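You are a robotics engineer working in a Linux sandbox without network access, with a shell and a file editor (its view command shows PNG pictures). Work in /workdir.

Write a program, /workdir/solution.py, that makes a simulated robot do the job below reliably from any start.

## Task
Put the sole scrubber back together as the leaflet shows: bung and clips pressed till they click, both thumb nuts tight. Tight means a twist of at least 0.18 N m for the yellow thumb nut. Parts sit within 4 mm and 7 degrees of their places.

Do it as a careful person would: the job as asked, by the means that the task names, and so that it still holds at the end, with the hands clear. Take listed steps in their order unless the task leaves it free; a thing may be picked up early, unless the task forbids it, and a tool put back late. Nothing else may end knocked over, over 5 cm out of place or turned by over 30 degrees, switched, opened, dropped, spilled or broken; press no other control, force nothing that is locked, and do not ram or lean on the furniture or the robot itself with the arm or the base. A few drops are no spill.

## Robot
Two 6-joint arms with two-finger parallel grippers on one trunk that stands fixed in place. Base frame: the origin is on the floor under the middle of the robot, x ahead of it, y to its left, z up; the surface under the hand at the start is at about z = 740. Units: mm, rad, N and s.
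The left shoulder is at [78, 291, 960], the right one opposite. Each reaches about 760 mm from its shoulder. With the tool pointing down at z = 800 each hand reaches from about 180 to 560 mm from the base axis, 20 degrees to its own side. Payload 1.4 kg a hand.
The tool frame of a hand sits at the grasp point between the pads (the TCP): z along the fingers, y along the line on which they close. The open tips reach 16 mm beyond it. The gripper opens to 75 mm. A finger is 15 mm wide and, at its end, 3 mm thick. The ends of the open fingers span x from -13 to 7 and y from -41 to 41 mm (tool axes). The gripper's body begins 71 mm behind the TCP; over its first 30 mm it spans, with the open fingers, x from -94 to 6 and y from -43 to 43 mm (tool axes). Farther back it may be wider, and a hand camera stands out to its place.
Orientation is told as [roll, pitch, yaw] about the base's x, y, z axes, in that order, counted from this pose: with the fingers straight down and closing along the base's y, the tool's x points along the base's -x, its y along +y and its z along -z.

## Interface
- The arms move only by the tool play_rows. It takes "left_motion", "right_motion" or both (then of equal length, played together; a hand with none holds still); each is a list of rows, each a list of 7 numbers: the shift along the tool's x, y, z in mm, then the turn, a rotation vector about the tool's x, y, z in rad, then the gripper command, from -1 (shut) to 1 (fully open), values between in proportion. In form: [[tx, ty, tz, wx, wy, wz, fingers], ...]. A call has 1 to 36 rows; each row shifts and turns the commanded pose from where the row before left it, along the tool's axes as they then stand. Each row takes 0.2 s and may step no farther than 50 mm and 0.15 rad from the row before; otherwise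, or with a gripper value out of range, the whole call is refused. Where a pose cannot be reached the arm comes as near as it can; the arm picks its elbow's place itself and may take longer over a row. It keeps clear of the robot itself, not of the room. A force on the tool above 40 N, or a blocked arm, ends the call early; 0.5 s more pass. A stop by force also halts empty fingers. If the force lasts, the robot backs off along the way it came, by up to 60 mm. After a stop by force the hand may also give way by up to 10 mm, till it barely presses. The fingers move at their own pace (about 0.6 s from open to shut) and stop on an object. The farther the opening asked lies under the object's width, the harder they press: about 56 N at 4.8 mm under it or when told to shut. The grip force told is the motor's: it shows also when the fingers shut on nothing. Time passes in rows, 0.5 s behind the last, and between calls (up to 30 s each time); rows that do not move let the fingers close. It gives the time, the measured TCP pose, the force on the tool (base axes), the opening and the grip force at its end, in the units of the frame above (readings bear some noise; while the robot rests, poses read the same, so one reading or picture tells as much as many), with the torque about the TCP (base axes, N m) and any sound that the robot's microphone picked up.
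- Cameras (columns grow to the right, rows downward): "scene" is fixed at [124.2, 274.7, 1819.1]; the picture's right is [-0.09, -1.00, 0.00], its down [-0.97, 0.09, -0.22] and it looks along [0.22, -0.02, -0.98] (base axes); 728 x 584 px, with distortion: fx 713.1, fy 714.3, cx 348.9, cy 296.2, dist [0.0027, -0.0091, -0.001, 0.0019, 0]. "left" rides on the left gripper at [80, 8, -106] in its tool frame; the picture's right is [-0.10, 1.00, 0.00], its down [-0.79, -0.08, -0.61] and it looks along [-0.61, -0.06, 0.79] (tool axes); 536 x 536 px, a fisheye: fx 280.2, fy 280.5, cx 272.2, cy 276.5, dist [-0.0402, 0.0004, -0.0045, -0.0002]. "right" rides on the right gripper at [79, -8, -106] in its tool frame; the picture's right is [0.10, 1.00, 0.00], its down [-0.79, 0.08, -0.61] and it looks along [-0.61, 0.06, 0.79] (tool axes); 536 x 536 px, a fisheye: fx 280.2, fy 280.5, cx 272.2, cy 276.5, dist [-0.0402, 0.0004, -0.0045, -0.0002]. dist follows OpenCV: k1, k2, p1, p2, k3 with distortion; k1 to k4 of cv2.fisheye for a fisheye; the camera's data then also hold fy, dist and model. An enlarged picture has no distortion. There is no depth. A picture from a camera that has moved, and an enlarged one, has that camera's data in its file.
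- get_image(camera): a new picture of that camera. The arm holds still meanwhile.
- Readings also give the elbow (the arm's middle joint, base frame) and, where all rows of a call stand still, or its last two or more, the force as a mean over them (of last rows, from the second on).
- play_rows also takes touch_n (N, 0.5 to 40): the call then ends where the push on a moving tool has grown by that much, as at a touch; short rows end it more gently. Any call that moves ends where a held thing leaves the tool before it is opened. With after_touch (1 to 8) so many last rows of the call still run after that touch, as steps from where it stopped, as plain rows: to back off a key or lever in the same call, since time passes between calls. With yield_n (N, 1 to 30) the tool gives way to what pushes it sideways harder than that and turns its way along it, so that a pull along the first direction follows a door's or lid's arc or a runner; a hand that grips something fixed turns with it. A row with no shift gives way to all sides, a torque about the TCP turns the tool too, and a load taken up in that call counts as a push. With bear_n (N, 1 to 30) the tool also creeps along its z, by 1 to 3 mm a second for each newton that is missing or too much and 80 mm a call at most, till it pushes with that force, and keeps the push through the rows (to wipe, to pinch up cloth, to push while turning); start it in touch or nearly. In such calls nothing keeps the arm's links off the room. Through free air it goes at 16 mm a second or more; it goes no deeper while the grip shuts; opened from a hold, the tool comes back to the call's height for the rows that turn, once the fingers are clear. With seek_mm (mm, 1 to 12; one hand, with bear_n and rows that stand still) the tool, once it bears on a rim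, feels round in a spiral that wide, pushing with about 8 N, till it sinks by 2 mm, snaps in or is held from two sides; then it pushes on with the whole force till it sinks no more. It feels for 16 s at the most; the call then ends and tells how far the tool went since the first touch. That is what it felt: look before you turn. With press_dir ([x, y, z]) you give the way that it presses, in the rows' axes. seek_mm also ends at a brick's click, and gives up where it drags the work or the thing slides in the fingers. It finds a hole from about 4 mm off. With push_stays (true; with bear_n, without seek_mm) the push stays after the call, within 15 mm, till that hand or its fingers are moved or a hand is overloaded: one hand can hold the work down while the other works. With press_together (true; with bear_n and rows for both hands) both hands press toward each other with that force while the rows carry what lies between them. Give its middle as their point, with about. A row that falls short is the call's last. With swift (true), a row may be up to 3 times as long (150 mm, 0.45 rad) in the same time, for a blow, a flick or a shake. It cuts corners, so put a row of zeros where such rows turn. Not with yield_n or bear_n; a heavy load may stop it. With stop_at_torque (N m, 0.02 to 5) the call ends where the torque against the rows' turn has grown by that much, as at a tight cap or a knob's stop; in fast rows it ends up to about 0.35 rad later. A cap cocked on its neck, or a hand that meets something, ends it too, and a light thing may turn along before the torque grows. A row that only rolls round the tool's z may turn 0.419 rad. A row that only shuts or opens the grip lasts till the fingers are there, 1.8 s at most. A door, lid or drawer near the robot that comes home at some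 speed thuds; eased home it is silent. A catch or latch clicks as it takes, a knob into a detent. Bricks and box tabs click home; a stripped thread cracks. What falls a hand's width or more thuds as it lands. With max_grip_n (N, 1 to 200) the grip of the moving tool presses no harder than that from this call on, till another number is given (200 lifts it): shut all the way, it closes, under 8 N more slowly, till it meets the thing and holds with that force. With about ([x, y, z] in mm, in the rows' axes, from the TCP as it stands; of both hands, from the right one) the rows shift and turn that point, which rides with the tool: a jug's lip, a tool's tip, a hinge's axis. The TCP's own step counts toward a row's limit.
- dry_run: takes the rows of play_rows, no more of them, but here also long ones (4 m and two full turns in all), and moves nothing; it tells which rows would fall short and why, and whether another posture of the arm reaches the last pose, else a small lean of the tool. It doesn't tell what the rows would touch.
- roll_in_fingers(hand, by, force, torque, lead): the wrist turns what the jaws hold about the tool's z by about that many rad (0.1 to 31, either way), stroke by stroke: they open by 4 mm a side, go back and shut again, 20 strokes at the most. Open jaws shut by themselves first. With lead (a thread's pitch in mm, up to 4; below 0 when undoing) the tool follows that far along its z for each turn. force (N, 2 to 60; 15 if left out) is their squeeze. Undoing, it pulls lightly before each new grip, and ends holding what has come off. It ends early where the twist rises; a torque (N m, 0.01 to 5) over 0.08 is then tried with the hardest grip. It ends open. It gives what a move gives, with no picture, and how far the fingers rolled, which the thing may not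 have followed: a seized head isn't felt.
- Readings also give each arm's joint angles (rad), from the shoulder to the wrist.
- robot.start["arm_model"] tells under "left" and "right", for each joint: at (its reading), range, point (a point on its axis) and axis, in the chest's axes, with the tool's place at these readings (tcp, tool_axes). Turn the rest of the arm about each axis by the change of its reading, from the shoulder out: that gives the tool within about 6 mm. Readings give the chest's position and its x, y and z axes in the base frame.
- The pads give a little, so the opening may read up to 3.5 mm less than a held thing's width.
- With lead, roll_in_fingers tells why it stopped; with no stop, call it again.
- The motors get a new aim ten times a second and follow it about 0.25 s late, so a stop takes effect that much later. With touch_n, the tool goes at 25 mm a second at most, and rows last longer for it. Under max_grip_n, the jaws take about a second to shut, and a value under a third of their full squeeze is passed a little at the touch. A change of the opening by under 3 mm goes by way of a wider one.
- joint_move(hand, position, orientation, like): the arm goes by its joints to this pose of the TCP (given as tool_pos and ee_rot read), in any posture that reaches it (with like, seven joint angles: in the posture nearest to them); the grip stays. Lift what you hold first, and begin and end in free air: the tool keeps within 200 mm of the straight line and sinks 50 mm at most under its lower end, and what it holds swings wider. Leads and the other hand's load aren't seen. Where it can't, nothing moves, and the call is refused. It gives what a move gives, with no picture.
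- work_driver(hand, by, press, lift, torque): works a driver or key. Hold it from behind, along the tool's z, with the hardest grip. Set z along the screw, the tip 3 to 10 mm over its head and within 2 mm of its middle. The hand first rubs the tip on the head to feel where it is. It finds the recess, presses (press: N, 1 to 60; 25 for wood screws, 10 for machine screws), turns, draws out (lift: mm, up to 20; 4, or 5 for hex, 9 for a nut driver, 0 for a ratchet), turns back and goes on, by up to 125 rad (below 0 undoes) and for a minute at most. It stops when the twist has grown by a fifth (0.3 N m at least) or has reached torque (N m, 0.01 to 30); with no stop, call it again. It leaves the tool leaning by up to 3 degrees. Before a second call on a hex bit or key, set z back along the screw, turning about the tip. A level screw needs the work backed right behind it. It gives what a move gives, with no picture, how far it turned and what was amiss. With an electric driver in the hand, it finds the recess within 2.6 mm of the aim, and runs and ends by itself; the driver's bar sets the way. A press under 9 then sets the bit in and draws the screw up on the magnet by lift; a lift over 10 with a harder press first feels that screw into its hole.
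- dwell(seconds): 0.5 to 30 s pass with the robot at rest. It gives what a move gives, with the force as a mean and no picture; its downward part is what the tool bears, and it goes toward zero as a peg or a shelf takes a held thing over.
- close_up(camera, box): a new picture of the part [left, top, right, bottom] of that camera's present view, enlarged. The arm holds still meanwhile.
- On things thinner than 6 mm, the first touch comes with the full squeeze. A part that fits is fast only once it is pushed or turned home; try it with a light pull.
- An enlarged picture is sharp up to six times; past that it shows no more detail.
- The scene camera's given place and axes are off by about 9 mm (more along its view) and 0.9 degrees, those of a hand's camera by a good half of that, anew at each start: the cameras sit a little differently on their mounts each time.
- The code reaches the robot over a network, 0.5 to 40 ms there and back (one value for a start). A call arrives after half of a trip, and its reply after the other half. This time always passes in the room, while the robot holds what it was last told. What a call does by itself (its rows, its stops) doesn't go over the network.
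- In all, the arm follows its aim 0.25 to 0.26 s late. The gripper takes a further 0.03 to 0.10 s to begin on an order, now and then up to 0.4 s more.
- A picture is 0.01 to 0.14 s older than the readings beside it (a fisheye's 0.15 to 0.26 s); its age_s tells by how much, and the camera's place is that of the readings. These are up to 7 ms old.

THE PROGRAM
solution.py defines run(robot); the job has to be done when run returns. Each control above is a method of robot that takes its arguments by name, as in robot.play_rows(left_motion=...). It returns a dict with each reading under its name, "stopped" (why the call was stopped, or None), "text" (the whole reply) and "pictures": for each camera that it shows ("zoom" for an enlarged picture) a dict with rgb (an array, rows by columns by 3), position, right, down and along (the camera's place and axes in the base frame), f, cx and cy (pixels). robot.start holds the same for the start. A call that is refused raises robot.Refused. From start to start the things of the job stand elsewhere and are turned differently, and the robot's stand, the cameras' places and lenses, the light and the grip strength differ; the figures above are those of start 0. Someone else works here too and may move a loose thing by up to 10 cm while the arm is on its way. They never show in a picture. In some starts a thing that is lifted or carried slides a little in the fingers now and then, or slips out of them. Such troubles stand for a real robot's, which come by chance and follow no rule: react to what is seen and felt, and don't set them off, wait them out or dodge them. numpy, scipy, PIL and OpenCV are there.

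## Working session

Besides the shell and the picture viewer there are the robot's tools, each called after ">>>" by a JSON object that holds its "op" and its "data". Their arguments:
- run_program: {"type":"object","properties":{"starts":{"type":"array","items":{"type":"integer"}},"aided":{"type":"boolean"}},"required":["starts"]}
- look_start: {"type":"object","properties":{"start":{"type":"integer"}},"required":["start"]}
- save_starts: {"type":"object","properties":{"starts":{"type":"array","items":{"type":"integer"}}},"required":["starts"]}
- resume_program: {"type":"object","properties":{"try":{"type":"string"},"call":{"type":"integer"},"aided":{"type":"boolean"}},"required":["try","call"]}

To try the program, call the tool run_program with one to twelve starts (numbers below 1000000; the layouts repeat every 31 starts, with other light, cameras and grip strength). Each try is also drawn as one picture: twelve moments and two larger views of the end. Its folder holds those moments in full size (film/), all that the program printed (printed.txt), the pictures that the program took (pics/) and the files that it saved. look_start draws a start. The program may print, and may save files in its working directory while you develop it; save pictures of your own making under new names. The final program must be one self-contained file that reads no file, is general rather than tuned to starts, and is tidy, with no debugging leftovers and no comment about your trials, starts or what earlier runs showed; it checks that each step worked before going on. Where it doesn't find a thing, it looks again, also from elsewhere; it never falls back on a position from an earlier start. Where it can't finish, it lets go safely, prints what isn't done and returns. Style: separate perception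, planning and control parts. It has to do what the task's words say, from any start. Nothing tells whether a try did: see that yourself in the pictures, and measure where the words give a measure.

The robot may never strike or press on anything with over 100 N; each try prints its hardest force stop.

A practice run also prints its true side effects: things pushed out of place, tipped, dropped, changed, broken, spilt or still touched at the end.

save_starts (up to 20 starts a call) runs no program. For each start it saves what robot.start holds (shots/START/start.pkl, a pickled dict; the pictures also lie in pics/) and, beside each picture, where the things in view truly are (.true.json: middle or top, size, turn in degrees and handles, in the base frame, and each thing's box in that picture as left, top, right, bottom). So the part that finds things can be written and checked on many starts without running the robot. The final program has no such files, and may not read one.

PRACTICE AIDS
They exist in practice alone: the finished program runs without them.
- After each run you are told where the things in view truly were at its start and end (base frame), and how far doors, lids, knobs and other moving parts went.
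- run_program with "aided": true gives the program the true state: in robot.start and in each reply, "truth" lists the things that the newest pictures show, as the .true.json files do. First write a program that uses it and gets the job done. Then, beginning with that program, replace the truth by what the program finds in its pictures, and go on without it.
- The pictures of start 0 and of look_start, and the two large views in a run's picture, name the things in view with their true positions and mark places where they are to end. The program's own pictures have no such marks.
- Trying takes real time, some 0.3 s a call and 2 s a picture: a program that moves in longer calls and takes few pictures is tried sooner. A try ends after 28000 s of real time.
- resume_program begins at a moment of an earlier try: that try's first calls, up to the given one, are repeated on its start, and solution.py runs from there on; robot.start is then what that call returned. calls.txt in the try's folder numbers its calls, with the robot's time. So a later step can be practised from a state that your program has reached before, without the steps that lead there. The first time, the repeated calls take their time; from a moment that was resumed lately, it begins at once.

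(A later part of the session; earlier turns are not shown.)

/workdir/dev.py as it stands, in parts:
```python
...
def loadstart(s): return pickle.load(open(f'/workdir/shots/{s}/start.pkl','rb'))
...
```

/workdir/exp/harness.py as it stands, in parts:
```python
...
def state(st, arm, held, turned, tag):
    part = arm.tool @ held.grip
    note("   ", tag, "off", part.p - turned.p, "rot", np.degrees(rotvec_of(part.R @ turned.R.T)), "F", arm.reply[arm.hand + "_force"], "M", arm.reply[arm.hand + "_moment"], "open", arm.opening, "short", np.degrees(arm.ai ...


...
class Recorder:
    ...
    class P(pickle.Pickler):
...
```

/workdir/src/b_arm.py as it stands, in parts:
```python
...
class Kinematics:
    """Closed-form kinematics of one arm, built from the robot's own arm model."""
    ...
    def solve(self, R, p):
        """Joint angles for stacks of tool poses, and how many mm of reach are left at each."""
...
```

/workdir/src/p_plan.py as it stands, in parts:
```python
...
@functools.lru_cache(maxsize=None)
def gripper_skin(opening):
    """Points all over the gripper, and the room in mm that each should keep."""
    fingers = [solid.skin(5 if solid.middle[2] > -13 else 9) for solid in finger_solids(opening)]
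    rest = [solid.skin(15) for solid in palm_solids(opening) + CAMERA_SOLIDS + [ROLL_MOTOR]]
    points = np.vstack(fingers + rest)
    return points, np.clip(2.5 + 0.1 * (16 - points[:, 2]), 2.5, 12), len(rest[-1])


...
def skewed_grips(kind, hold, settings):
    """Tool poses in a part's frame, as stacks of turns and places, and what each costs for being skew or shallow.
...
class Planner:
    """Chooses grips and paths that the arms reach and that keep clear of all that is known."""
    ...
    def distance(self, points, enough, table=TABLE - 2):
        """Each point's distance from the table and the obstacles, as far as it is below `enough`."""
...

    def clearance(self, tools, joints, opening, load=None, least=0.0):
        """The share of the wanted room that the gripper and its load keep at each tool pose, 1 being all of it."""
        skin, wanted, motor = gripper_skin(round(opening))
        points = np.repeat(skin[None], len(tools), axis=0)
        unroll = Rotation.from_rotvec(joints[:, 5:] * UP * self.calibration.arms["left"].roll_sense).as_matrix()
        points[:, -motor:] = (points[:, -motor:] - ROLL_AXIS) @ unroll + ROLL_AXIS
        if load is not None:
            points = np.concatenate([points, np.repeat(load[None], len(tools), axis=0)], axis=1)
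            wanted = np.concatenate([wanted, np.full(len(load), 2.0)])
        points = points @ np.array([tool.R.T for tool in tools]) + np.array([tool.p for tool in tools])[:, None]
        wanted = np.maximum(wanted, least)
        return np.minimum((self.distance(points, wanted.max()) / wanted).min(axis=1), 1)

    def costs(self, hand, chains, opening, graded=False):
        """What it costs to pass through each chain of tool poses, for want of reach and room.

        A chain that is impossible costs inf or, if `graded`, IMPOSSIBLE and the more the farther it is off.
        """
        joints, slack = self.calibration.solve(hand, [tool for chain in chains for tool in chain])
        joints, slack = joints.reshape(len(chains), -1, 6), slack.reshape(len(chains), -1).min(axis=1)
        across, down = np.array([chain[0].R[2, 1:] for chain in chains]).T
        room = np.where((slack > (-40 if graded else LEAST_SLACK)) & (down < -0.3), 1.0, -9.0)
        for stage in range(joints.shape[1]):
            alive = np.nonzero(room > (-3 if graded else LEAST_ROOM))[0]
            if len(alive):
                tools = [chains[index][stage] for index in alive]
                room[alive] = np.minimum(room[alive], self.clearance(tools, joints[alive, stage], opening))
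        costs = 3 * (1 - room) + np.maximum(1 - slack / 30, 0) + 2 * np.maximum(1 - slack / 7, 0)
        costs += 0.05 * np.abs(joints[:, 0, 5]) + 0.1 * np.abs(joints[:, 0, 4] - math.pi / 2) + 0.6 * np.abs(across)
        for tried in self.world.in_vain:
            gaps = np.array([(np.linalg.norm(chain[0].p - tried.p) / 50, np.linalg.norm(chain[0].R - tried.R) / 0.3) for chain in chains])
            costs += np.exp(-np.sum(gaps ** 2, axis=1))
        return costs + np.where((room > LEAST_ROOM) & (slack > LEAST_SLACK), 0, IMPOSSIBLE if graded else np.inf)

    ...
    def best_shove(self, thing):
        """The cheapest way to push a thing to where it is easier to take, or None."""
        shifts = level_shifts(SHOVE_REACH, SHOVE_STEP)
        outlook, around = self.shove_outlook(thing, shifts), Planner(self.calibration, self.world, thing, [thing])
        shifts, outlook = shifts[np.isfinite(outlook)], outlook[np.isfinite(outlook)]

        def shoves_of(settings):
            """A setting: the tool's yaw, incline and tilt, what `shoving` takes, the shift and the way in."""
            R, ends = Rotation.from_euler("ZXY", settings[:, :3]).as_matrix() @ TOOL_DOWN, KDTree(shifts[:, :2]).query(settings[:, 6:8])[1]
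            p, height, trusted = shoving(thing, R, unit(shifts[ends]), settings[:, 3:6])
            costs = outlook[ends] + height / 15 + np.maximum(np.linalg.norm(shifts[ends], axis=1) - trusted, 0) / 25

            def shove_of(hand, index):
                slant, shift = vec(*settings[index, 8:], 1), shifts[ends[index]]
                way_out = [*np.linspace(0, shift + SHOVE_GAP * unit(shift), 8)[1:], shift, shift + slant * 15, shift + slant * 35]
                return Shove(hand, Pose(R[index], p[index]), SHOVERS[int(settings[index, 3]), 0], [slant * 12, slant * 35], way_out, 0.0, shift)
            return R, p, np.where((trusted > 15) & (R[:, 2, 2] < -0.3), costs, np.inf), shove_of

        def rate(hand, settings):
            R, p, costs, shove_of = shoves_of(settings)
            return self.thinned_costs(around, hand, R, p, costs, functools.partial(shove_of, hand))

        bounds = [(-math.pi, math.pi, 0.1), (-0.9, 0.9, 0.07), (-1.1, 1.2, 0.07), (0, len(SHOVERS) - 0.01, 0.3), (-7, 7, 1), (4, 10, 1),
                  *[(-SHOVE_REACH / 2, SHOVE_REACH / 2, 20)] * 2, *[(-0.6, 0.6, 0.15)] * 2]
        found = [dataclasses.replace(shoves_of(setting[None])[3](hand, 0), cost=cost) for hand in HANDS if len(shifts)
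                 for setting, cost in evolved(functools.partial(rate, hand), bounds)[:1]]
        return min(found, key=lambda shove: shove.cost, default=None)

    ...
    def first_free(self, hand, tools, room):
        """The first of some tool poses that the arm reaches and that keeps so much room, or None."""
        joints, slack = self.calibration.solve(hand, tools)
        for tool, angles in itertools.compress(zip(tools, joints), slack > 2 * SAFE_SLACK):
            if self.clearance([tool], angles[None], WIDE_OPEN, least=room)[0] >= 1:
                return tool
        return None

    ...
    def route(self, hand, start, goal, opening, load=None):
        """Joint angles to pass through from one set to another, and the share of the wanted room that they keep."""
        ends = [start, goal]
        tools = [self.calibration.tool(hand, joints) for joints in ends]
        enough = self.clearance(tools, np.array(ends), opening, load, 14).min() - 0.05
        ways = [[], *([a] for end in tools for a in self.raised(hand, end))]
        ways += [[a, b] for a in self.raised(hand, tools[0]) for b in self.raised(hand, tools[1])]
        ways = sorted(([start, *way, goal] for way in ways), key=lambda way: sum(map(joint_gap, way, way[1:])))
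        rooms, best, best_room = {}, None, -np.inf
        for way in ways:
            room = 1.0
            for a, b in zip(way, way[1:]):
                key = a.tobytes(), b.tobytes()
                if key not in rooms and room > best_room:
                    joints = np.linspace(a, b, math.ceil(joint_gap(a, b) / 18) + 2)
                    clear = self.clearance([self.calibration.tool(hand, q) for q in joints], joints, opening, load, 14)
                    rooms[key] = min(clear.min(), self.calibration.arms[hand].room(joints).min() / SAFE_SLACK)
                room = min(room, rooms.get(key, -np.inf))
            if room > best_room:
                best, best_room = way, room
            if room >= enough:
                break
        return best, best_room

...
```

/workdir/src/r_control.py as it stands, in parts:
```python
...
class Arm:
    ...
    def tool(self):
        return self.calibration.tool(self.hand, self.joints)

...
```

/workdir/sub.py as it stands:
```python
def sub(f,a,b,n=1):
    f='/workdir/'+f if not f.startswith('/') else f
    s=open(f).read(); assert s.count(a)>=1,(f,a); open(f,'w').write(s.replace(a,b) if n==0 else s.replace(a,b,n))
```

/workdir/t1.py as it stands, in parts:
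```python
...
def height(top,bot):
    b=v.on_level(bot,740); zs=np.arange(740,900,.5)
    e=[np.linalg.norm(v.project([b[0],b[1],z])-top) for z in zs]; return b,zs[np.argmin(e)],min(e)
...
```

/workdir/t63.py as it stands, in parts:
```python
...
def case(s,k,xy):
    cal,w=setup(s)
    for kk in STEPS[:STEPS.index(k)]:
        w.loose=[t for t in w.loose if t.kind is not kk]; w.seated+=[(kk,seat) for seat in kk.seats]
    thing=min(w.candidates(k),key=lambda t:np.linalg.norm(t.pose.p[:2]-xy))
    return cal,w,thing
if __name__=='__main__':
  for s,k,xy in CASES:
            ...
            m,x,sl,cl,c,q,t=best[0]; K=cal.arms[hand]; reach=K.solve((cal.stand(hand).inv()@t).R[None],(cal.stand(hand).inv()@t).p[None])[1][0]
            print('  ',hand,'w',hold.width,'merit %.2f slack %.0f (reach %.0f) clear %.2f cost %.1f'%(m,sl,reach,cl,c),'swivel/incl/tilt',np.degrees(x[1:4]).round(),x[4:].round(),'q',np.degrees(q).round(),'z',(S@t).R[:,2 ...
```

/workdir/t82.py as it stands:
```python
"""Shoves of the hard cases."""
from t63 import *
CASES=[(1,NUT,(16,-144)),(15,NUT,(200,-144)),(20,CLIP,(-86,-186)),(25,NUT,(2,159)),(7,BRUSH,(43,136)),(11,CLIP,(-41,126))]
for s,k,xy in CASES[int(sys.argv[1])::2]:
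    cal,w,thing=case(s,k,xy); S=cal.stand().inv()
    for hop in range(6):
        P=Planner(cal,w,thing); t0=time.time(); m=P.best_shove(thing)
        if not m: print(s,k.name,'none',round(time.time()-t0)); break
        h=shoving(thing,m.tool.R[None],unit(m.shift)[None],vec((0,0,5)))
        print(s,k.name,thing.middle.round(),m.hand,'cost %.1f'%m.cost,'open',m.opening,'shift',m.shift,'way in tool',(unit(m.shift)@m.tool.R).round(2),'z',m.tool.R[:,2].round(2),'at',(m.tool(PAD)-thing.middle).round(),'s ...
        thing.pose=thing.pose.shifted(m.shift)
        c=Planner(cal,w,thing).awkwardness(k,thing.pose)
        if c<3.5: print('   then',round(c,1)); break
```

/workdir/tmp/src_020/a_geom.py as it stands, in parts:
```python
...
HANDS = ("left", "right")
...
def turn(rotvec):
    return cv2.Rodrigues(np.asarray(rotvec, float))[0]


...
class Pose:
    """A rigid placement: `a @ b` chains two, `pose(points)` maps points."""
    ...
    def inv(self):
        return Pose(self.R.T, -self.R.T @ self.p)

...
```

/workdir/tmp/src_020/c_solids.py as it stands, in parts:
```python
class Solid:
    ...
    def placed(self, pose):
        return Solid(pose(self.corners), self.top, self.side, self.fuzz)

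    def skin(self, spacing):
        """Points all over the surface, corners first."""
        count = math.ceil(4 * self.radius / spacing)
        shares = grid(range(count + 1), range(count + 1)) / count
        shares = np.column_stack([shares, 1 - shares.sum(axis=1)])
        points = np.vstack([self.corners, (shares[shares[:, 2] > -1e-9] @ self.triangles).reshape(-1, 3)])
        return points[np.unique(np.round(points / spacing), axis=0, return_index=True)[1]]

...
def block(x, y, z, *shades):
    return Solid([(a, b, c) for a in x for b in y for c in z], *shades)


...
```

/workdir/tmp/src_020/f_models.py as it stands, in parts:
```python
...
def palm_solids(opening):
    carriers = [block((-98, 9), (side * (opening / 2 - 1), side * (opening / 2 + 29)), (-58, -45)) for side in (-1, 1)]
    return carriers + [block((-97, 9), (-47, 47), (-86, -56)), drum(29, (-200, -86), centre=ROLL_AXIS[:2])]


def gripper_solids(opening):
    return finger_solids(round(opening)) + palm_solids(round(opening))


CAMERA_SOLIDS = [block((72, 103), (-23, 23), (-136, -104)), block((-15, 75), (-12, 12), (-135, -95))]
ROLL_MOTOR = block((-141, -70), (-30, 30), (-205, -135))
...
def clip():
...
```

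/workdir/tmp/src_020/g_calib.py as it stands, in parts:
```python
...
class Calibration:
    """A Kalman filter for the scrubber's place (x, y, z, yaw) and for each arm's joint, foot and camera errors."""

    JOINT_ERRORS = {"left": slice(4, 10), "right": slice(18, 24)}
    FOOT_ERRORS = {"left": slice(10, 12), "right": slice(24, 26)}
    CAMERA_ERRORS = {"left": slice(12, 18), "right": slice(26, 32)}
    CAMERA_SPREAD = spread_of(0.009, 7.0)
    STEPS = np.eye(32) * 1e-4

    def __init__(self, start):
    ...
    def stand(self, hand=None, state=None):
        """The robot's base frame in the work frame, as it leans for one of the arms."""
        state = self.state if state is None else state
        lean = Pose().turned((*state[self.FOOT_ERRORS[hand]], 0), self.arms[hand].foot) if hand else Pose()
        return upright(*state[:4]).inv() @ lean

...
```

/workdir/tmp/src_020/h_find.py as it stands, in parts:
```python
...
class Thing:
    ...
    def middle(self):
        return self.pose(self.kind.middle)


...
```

```bash
cd /workdir && cat > t83.py <<'E'
"""How far the hard picks are from being possible, and what limits them."""
from t63 import *
names=['finger']*8+['carrier']*2+['palm','drum','cam','camarm','motor']
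def limits(P,hand,tool,opening):
    q,slack=P.calibration.solve(hand,[tool]); out=[]
    for n,sol in zip(names,gripper_solids(opening)+CAMERA_SOLIDS):
        pts=sol.skin(4); d=P.distance(tool(pts),30); out.append((round(float(d.min()),1),n,pts[d.argmin()].round().astype(int).tolist(),tool(pts[d.argmin()]).round().astype(int).tolist()))
    return slack[0].round(),np.degrees(q[0]).round(),sorted(out)[:3]
CASES=[(25,NUT,(2,159)),(15,NUT,(200,-144)),(1,NUT,(16,-144)),(11,CLIP,(-41,126))]
if __name__=='__main__':
 for s,k,xy in CASES[int(sys.argv[1])::2]:
    cal,w,thing=case(s,k,xy); S=cal.stand().inv(); P=Planner(cal,w,thing,[thing])
    print('==',s,k.name,'base',S(thing.middle).round(),'scrubber',cal.state[:2].round(),np.degrees(cal.state[3]).round(),[(t.kind.name,t.middle.round()) for t in w.loose if t is not thing])
    for hand in HANDS:
      for hold in {h.width:h for h in k.holds[::-1]}.values():
        random=np.random.default_rng(0)
        low=(0,-0.6,-0.7,-math.pi,hold.across[0]-8,-3,hold.height[0]-4); high=(len(k.alike)-.01,0.6,0.7,math.pi,hold.across[1]+8,3,hold.height[1]+8)
        st=random.uniform(low,high,(80000,7)); best=[]
        for it,sc in enumerate((1,1,0.6,0.6,0.4,0.4,0.2,0.2,0)):
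            R,p,c=skewed_grips(k,hold,st); R,p=thing.pose.R@R,thing.pose(p); ok=np.isfinite(c)&(R[:,2,2]<0.0)
            st,R,p,c=st[ok],R[ok],p[ok],c[ok]
            if not len(st): break
            tools=list(map(Pose,R,p)); q,slack=cal.solve(hand,tools)
            idx=np.argsort(-np.minimum(slack,6)+random.random(len(slack)))[:2500]
            cl=P.clearance([tools[i] for i in idx],q[idx],min(hold.width+7,75),least=12)*12
            merit=np.minimum(np.minimum(slack[idx]-2,cl),6)-0.05*c[idx]
            best=sorted(best+[(merit[j],st[i],c[i],tools[i]) for j,i in enumerate(idx)],key=lambda b:-b[0])[:15]
            st=np.repeat([b[1] for b in best],60,axis=0); st+=sc*random.normal(0,(0.3,.07,.07,.07,2,1,2),st.shape)
        if best and best[0][0]>-25:
            m,x,c,t=best[0]
            print('  ',hand,'merit %.1f cost %.1f'%(m,c),'incl/tilt',np.degrees(x[2:4]).round(),x[4:].round(),'z',t.R[:,2].round(2),'y',t.R[:,1].round(2),*limits(P,hand,t,hold.width+7),flush=True)
E
(python3 t83.py 0 > tmp/a.txt 2>&1 & python3 t83.py 1 > tmp/b.txt 2>&1; wait); cat tmp/a.txt tmp/b.txt; python3 -c "
from dev import *
print(np.degrees(Kinematics(loadstart(0),'left').limits).round().T)"
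```

```text
== 25 thumb nut base [675.  37. 747.] scrubber [516.  39.] -90.0 [('thumb nut', array([  65., -158.,  -64.])), ('soap bottle', array([204., -24., -30.]))]
   left merit -6.0 cost 1.4 incl/tilt [ 14. -42.] [-5.  5. 11.] z [ 0.57  0.4  -0.72] y [-0.32  0.91  0.25] -4.0 [ 19.  90.  14.  37.  64. -52.] [(-7.3, 'cam', [72, -23, -129], [-130, 80, -14]), (-6.3, 'palm', [6, -47, -86], [-48, 82, -8]), (-0.8, 'finger', [-3, -19, 13], [6, 147, -66])]
Traceback (most recent call last):
  File "/workdir/t83.py", line 20, in <module>
    R,p,c=skewed_grips(k,hold,st); R,p=thing.pose.R@R,thing.pose(p); ok=np.isfinite(c)&(R[:,2,2]<0.0)
          ~~~~~~~~~~~~^^^^^^^^^^^
  File "/workdir/src/p_plan.py", line 121, in skewed_grips
    frames = np.array(kind.alike)[settings[:, 0].astype(int)] @ turn_z(hold.yaw)
             ~~~~~~~~~~~~~~~~~~~~^^^^^^^^^^^^^^^^^^^^^^^^^^^^
IndexError: index 24 is out of bounds for axis 0 with size 24
== 15 thumb nut base [ 183. -345.  750.] scrubber [ 426. -306.] -135.0 [('thumb nut', array([217., 123., -64.])), ('soap bottle', array([184., -60., -30.]))]
   left merit -3.8 cost 1.9 incl/tilt [-22.  28.] [ 3.  1. 11.] z [ 0.51  0.26 -0.82] y [-0.13 -0.92 -0.38] -2.0 [ 69.  82.  33.  35.  68. 106.] [(-3.6, 'carrier', [-98, 48, -45], [80, -172, -78]), (-3.0, 'carrier', [-98, -48, -45], [92, -85, -41]), (-2.7, 'finger', [-6, 18, 16], [193, -157, -77])]
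   right merit 0.7 cost 1.0 incl/tilt [ 6. 34.] [ 3. -3. 15.] z [ 0.57 -0.09 -0.82] y [ 0.01 -0.99  0.11] 3.0 [ 11.  37. 135.  40. 104. -34.] [(0.4, 'palm', [-17, -47, -78], [133, -88, -1]), (0.8, 'carrier', [-98, -48, -45], [85, -96, -73]), (0.9, 'finger', [1, 19, 13], [200, -160, -57])]
== 11 axle clip base [599.  51. 759.] scrubber [475.   5.] -88.0 [('axle clip', array([ -21., -146.,  -58.])), ('side brush', array([238.,  63., -44.])), ('side brush', array([123., 121., -44.])), ('thumb nut', array([  77., -157.,  -64.])), ('thumb nut', array([285., -61., -64.])), ('soap bottle', array([170., -88., -30.]))]
   left merit 2.3 cost 1.0 incl/tilt [ -2. -27.] [ 6. -0. 29.] z [ 0.    0.46 -0.89] y [-1.   -0.07 -0.04] 5.0 [ 29.  76.  30.  47. 104.  30.] [(0.8, 'cam', [103, 17, -115], [-51, -18, 18]), (1.8, 'finger', [-3, 12, 16], [-55, 136, -49]), (2.4, 'finger', [7, -12, 5], [-29, 124, -42])]
   left merit 1.2 cost 2.2 incl/tilt [ -9. -26.] [-1. -0. 22.] z [ 0.38  0.27 -0.89] y [-0.79  0.59 -0.15] 3.0 [24. 78. 28. 47. 78. -9.] [(-1.9, 'finger', [7, -34, -42], [-37, 86, -2]), (-0.6, 'carrier', [9, -30, -45], [-43, 86, -1]), (0.7, 'carrier', [5, 46, -45], [-101, 134, -11])]
   right merit -0.3 cost 4.9 incl/tilt [ 43. -19.] [ 2.  2. 26.] z [-0.65  0.32 -0.69] y [-0.73 -0.    0.68] 2.0 [22. 85. 26. 35. 60. 38.] [(-3.4, 'cam', [91, -22, -104], [26, 5, -4]), (-0.5, 'finger', [5, -12, 5], [-32, 121, -53]), (-0.1, 'camarm', [75, -12, -95], [17, 23, 0])]
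Traceback (most recent call last):
  File "/workdir/t83.py", line 20, in <module>
    R,p,c=skewed_grips(k,hold,st); R,p=thing.pose.R@R,thing.pose(p); ok=np.isfinite(c)&(R[:,2,2]<0.0)
          ~~~~~~~~~~~~^^^^^^^^^^^
  File "/workdir/src/p_plan.py", line 121, in skewed_grips
    frames = np.array(kind.alike)[settings[:, 0].astype(int)] @ turn_z(hold.yaw)
             ~~~~~~~~~~~~~~~~~~~~^^^^^^^^^^^^^^^^^^^^^^^^^^^^
IndexError: index 2 is out of bounds for axis 0 with size 2
[[-148.  -88.    2.  -88.    2. -118.]
 [ 173.  118.  175.   88.  178.  118.]]
```

```bash
cd /workdir && ls runs/020_start149/film | head -20; python3 - <<'E'
import cv2,glob
f=sorted(glob.glob('runs/020_start149/film/*'))
print(cv2.imread(f[0]).shape)
E
ls runs/020_start149/dbg | sed -n '/^52[0-9]/p;/^53/p' | head
```

```text
00_0s.png
01_50s.png
02_90s.png
03_116s.png
04_164s.png
05_226s.png
06_318s.png
07_457s.png
08_639s.png
09_765s.png
10_870s.png
11_992s.png
(400, 640, 3)
536_070_base.jpg
539_071_base.jpg
```

View /workdir/runs/020_start149/film.png

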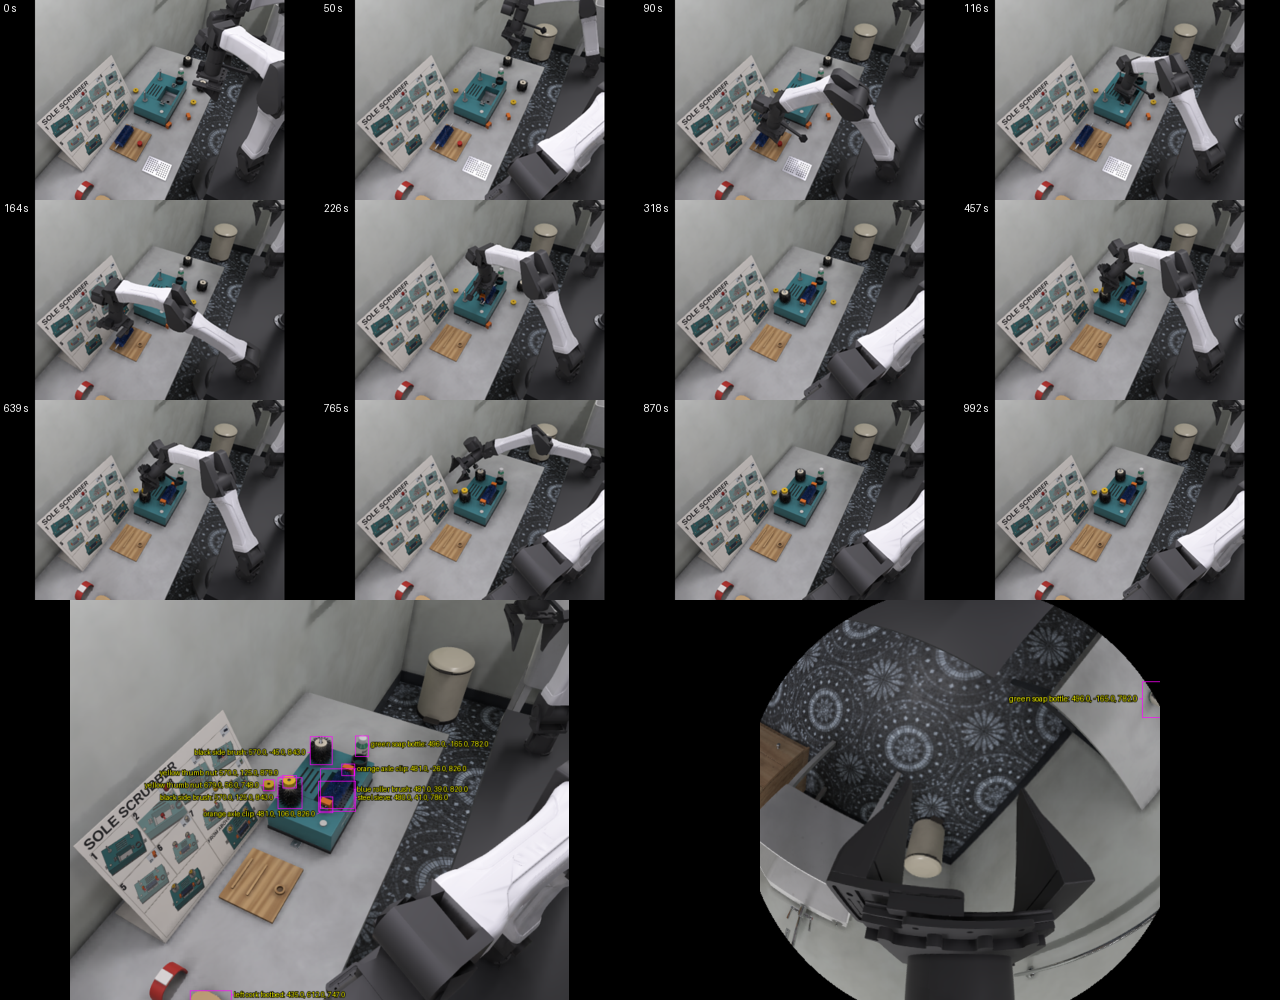

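```bash
cd /workdir && python3 - <<'E'
import cv2,glob,numpy as np
A=cv2.imread('runs/020_start149/film/02_90s.png')[170:330,160:340]
B=cv2.imread('runs/020_start149/film/01_50s.png')[20:180,330:510]
C=cv2.imread('runs/020_start149/film/09_765s.png')[50:210,160:340]
im=np.hstack([cv2.resize(i,None,fx=2.4,fy=2.4,interpolation=cv2.INTER_CUBIC) for i in (A,B,C)])
cv2.imwrite('tmp/m.jpg',np.clip(im*1.6,0,255).astype(np.uint8))
E
```

```text
(no output)
```

View /workdir/tmp/m.jpg

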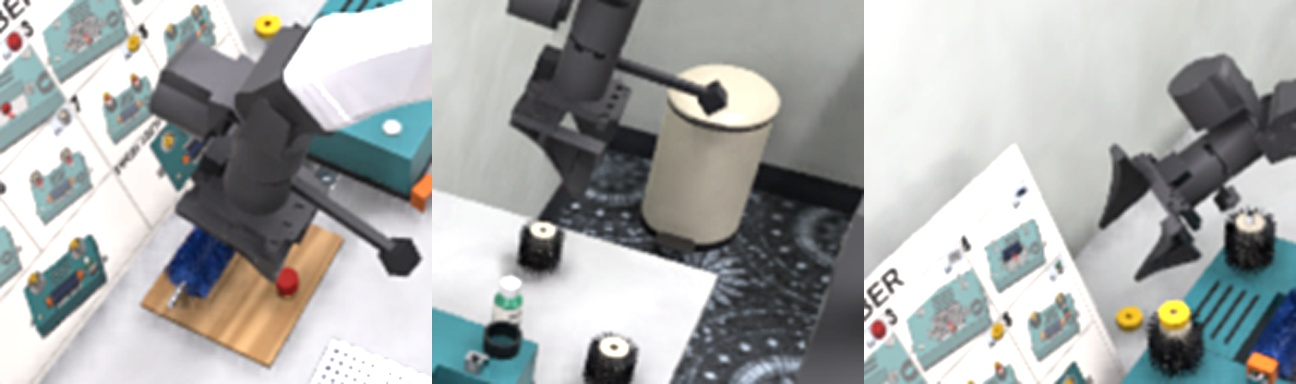

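```bash
cd /workdir && grep -n "CAMERA_SOLIDS\|\.clearance(\|gripper_skin(" src/*.py && cat > ed2.py <<'E'
from sub import sub
P='src/p_plan.py'
sub('src/f_models.py','CAMERA_SOLIDS = [block((72, 103), (-23, 23), (-136, -104)), block((-15, 75), (-12, 12), (-135, -95))]',
 'LEFT_CAMERA = [block(*[(-12, 12)] * 3).placed(Pose(turn((0, -0.66, 0)), (88, 8, -118))), block((-15, 80), (-7, 13), (-128, -112))]')
sub('src/f_models.py','block((-97, 9), (-47, 47), (-86, -56))','block((-96, 8), (-45, 45), (-86, -57))')
sub(P,'def gripper_skin(opening):','def gripper_skin(hand, opening):')
sub(P,'''    rest = [solid.skin(15) for solid in palm_solids(opening) + CAMERA_SOLIDS + [ROLL_MOTOR]]
    points = np.vstack(fingers + rest)
''','''    rest = [solid.skin(15) for solid in palm_solids(opening) + LEFT_CAMERA + [ROLL_MOTOR]]
    points = np.vstack(fingers + rest) * (1, 1 if hand == "left" else -1, 1)
''')
sub(P,'def clearance(self, tools, joints, opening, load=None, least=0.0):','def clearance(self, hand, tools, joints, opening, load=None, least=0.0):')
sub(P,'gripper_skin(round(opening))','gripper_skin(hand, round(opening))')
sub(P,'self.calibration.arms["left"].roll_sense','self.calibration.arms[hand].roll_sense')
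sub(P,'self.clearance(tools, joints[alive, stage], opening)','self.clearance(hand, tools, joints[alive, stage], opening)')
sub(P,'self.clearance([tool], angles[None]','self.clearance(hand, [tool], angles[None]')
sub(P,'self.clearance(tools, np.array(ends)','self.clearance(hand, tools, np.array(ends)')
sub(P,'self.clearance([self.calibration.tool(hand, q) for q in joints]','self.clearance(hand, [self.calibration.tool(hand, q) for q in joints]')
sub(P,'(-7, 7, 1), (4, 10, 1),','(-7, 7, 1), (4, 13, 1),')
E
PYTHONPATH=. python3 ed2.py; sed -i 's/P.clearance(\[/P.clearance(hand,[/; s/gripper_solids(opening)+CAMERA_SOLIDS/gripper_solids(opening)+LEFT_CAMERA/; s/pts=sol.skin(4);/pts=sol.skin(4)*(1,1 if hand=="left" else -1,1);/; s/st+=sc\*random.normal(0,(0.3,.07,.07,.07,2,1,2),st.shape)/st+=sc*random.normal(0,(0.3,.07,.07,.07,2,1,2),st.shape); st[:,0]%=len(k.alike)/' t83.py; (python3 t83.py 0 > tmp/a.txt 2>&1 & python3 t83.py 1 > tmp/b.txt 2>&1; wait); cat tmp/a.txt tmp/b.txt;  (python3 t82.py 0 > tmp/a.txt 2>&1 & python3 t82.py 1 > tmp/b.txt 2>&1; wait); cat tmp/a.txt tmp/b.txt
```

```text
src/f_models.py:61:CAMERA_SOLIDS = [block((72, 103), (-23, 23), (-136, -104)), block((-15, 75), (-12, 12), (-135, -95))]
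src/p_plan.py:21:def gripper_skin(opening):
src/p_plan.py:24:    rest = [solid.skin(15) for solid in palm_solids(opening) + CAMERA_SOLIDS + [ROLL_MOTOR]]
src/p_plan.py:199:        skin, wanted, motor = gripper_skin(round(opening))
src/p_plan.py:223:                room[alive] = np.minimum(room[alive], self.clearance(tools, joints[alive, stage], opening))
src/p_plan.py:492:            if self.clearance([tool], angles[None], WIDE_OPEN, least=room)[0] >= 1:
src/p_plan.py:544:        enough = self.clearance(tools, np.array(ends), opening, load, 14).min() - 0.05
src/p_plan.py:555:                    clear = self.clearance([self.calibration.tool(hand, q) for q in joints], joints, opening, load, 14)
== 25 thumb nut base [675.  37. 747.] scrubber [516.  39.] -90.0 [('thumb nut', array([  65., -158.,  -64.])), ('soap bottle', array([204., -24., -30.]))]
   left merit -2.6 cost 1.1 incl/tilt [ 10. -48.] [9. 5. 9.] z [ 0.61  0.44 -0.65] y [-0.45  0.88  0.18] -0.0 [ 19.  91.  14.  30.  63. -41.] [(-2.6, 'cam', [90, 20, -101], [-128, 120, -54]), (-2.5, 'finger', [7, -18, 16], [16, 154, -76]), (-2.5, 'palm', [8, -45, -86], [-36, 85, -15])]
   right merit -3.1 cost 1.5 incl/tilt [-21. -56.] [ 0.  0. 11.] z [-0.79  0.33 -0.52] y [-0.15 -0.92 -0.36] -1.0 [ 23.  94.  13.  20.  53. -55.] [(-6.2, 'drum', [-52, 28, -147], [91, 71, 50]), (-6.0, 'palm', [-29, 45, -82], [50, 82, -8]), (-4.1, 'carrier', [-48, 47, -58], [19, 84, -6])]
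== 1 thumb nut base [217.  26. 752.] scrubber [361.  46.] -89.0 [('thumb nut', array([ 161., -130.,  -64.])), ('soap bottle', array([288.,  84., -30.]))]
   left merit -1.6 cost 0.8 incl/tilt [-12. -40.] [-1. -2. 13.] z [ 0.62 -0.21 -0.75] y [ 0.07  0.98 -0.21] 0.0 [ 48.  22. 142. -12.  56. -36.] [(-3.5, 'palm', [5, 45, -78], [-40, -84, -6]), (-3.2, 'carrier', [-25, 48, -54], [-1, -85, -6]), (0.5, 'finger', [1, 19, 13], [18, -129, -67])]
   right merit 1.6 cost 0.6 incl/tilt [  8. -40.] [ 4.  1. 13.] z [-0.64 -0.14 -0.76] y [ 0.05 -0.99  0.14] 4.0 [ 53.  28. 134. -12.  59. -31.] [(0.6, 'carrier', [-25, -48, -54], [31, -88, -2]), (1.1, 'palm', [1, -45, -78], [66, -89, 0]), (1.6, 'finger', [5, -19, 13], [13, -128, -68])]
== 15 thumb nut base [ 183. -345.  750.] scrubber [ 426. -306.] -135.0 [('thumb nut', array([217., 123., -64.])), ('soap bottle', array([184., -60., -30.]))]
   left merit -3.7 cost 1.9 incl/tilt [-22.  28.] [ 3.  1. 11.] z [ 0.51  0.26 -0.82] y [-0.14 -0.92 -0.38] -2.0 [ 69.  82.  33.  35.  67. 105.] [(-3.6, 'carrier', [-98, 48, -45], [79, -172, -78]), (-3.0, 'carrier', [-98, -48, -45], [92, -85, -42]), (-2.8, 'finger', [-6, 18, 16], [193, -157, -77])]
   right merit -0.4 cost 1.0 incl/tilt [ 3. 34.] [ 2. -4. 15.] z [ 0.56 -0.05 -0.83] y [-0.03 -1.    0.05] 2.0 [ 10.  36. 136.  39. 106. -30.] [(-0.4, 'finger', [-3, 18, 16], [200, -158, -63]), (0.1, 'carrier', [-98, -48, -58], [81, -89, -59]), (1.9, 'palm', [-33, -45, -86], [119, -90, 0])]
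== 11 axle clip base [599.  51. 759.] scrubber [475.   5.] -88.0 [('axle clip', array([ -21., -146.,  -58.])), ('side brush', array([238.,  63., -44.])), ('side brush', array([123., 121., -44.])), ('thumb nut', array([  77., -157.,  -64.])), ('thumb nut', array([285., -61., -64.])), ('soap bottle', array([170., -88., -30.]))]
   left merit 2.3 cost 1.2 incl/tilt [ -3. -27.] [ 7. -0. 30.] z [ 0.01  0.46 -0.89] y [-1.   -0.07 -0.05] 4.0 [ 28.  76.  30.  47. 103.  30.] [(1.4, 'cam', [105, 14, -120], [-49, -21, 25]), (1.7, 'finger', [-3, 12, 16], [-55, 137, -48]), (2.6, 'finger', [7, -12, 10], [-30, 127, -45])]
   left merit 1.0 cost 2.2 incl/tilt [ -8. -26.] [-1. -0. 23.] z [ 0.35  0.28 -0.89] y [-0.8   0.59 -0.13] 3.0 [25. 78. 28. 48. 79. -8.] [(-2.0, 'finger', [7, -35, -38], [-34, 86, -6]), (-0.5, 'carrier', [9, -30, -45], [-41, 85, -1]), (1.0, 'finger', [1, -18, 10], [-28, 114, -48])]
   right merit -1.6 cost 4.0 incl/tilt [ 41. -20.] [-8.  2. 22.] z [-0.64  0.28 -0.71] y [-0.76 -0.08  0.65] 1.0 [22. 86. 23. 40. 60. 32.] [(-3.9, 'cam', [86, -20, -105], [37, 5, -4]), (-2.3, 'palm', [8, -31, -86], [43, 86, -4]), (-1.4, 'finger', [5, -12, 13], [-34, 114, -62])]
   right merit -5.9 cost 2.2 incl/tilt [-24. -56.] [-9. -8. 17.] z [-0.86 -0.   -0.51] y [ 0.25 -0.88 -0.41] -3.0 [ 20.  91.  16.  47.  35. -85.] [(-13.3, 'carrier', [-43, 46, -45], [4, 74, -14]), (-9.5, 'palm', [-37, 45, -58], [17, 78, -11]), (-7.0, 'finger', [-47, 37, -42], [-3, 81, -8])]
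1 thumb nut [  16. -144.  -64.] right cost 7.3 open 0 shift [-30.   0.   0.] way in tool [-0.83  0.32  0.46] z [-0.46 -0.08 -0.88] at [22.  1. 13.] slack 7.0 17
1 thumb nut [ -14. -144.  -64.] right cost 6.0 open 0 shift [-30.   0.   0.] way in tool [-1.   -0.    0.05] z [-0.05 -0.15 -0.99] at [25.  3. 13.] slack 7.0 15
1 thumb nut [ -44. -144.  -64.] right cost 5.8 open 0 shift [-30.   0.   0.] way in tool [-1.   -0.    0.08] z [-0.08 -0.17 -0.98] at [26.  1. 13.] slack 7.0 14
1 thumb nut [ -74. -144.  -64.] right cost 4.7 open 0 shift [-30.   0.   0.] way in tool [-0.91  0.37  0.16] z [-0.16 -0.09 -0.98] at [27.  1. 12.] slack 7.0 13
1 thumb nut [-104. -144.  -64.] right cost 5.0 open 0 shift [-60.   0.   0.] way in tool [-0.91  0.37  0.2 ] z [-0.2  -0.13 -0.97] at [27. -2. 10.] slack 7.0 12
   then 1.8
20 axle clip [ -86. -186.  -58.] left cost 7.0 open 75 shift [-60.   0.   0.] way in tool [-0.11  0.99  0.05] z [-0.05 -0.01 -1.  ] at [59.  8.  8.] slack 7.0 10
20 axle clip [-146. -186.  -58.] left cost 5.3 open 75 shift [-60.   0.   0.] way in tool [ 0.45  0.88 -0.13] z [ 0.13 -0.1  -0.99] at [-12.  24.  11.] slack 10.0 10
20 axle clip [-206. -186.  -58.] left cost 5.6 open 75 shift [-60.  30.   0.] way in tool [ 0.26  0.96 -0.1 ] z [-0.   -0.23 -0.97] at [-6. 21. 12.] slack 5.0 9
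   then 0.6
7 side brush none 11
15 thumb nut none 18
25 thumb nut none 12
11 axle clip none 9
```

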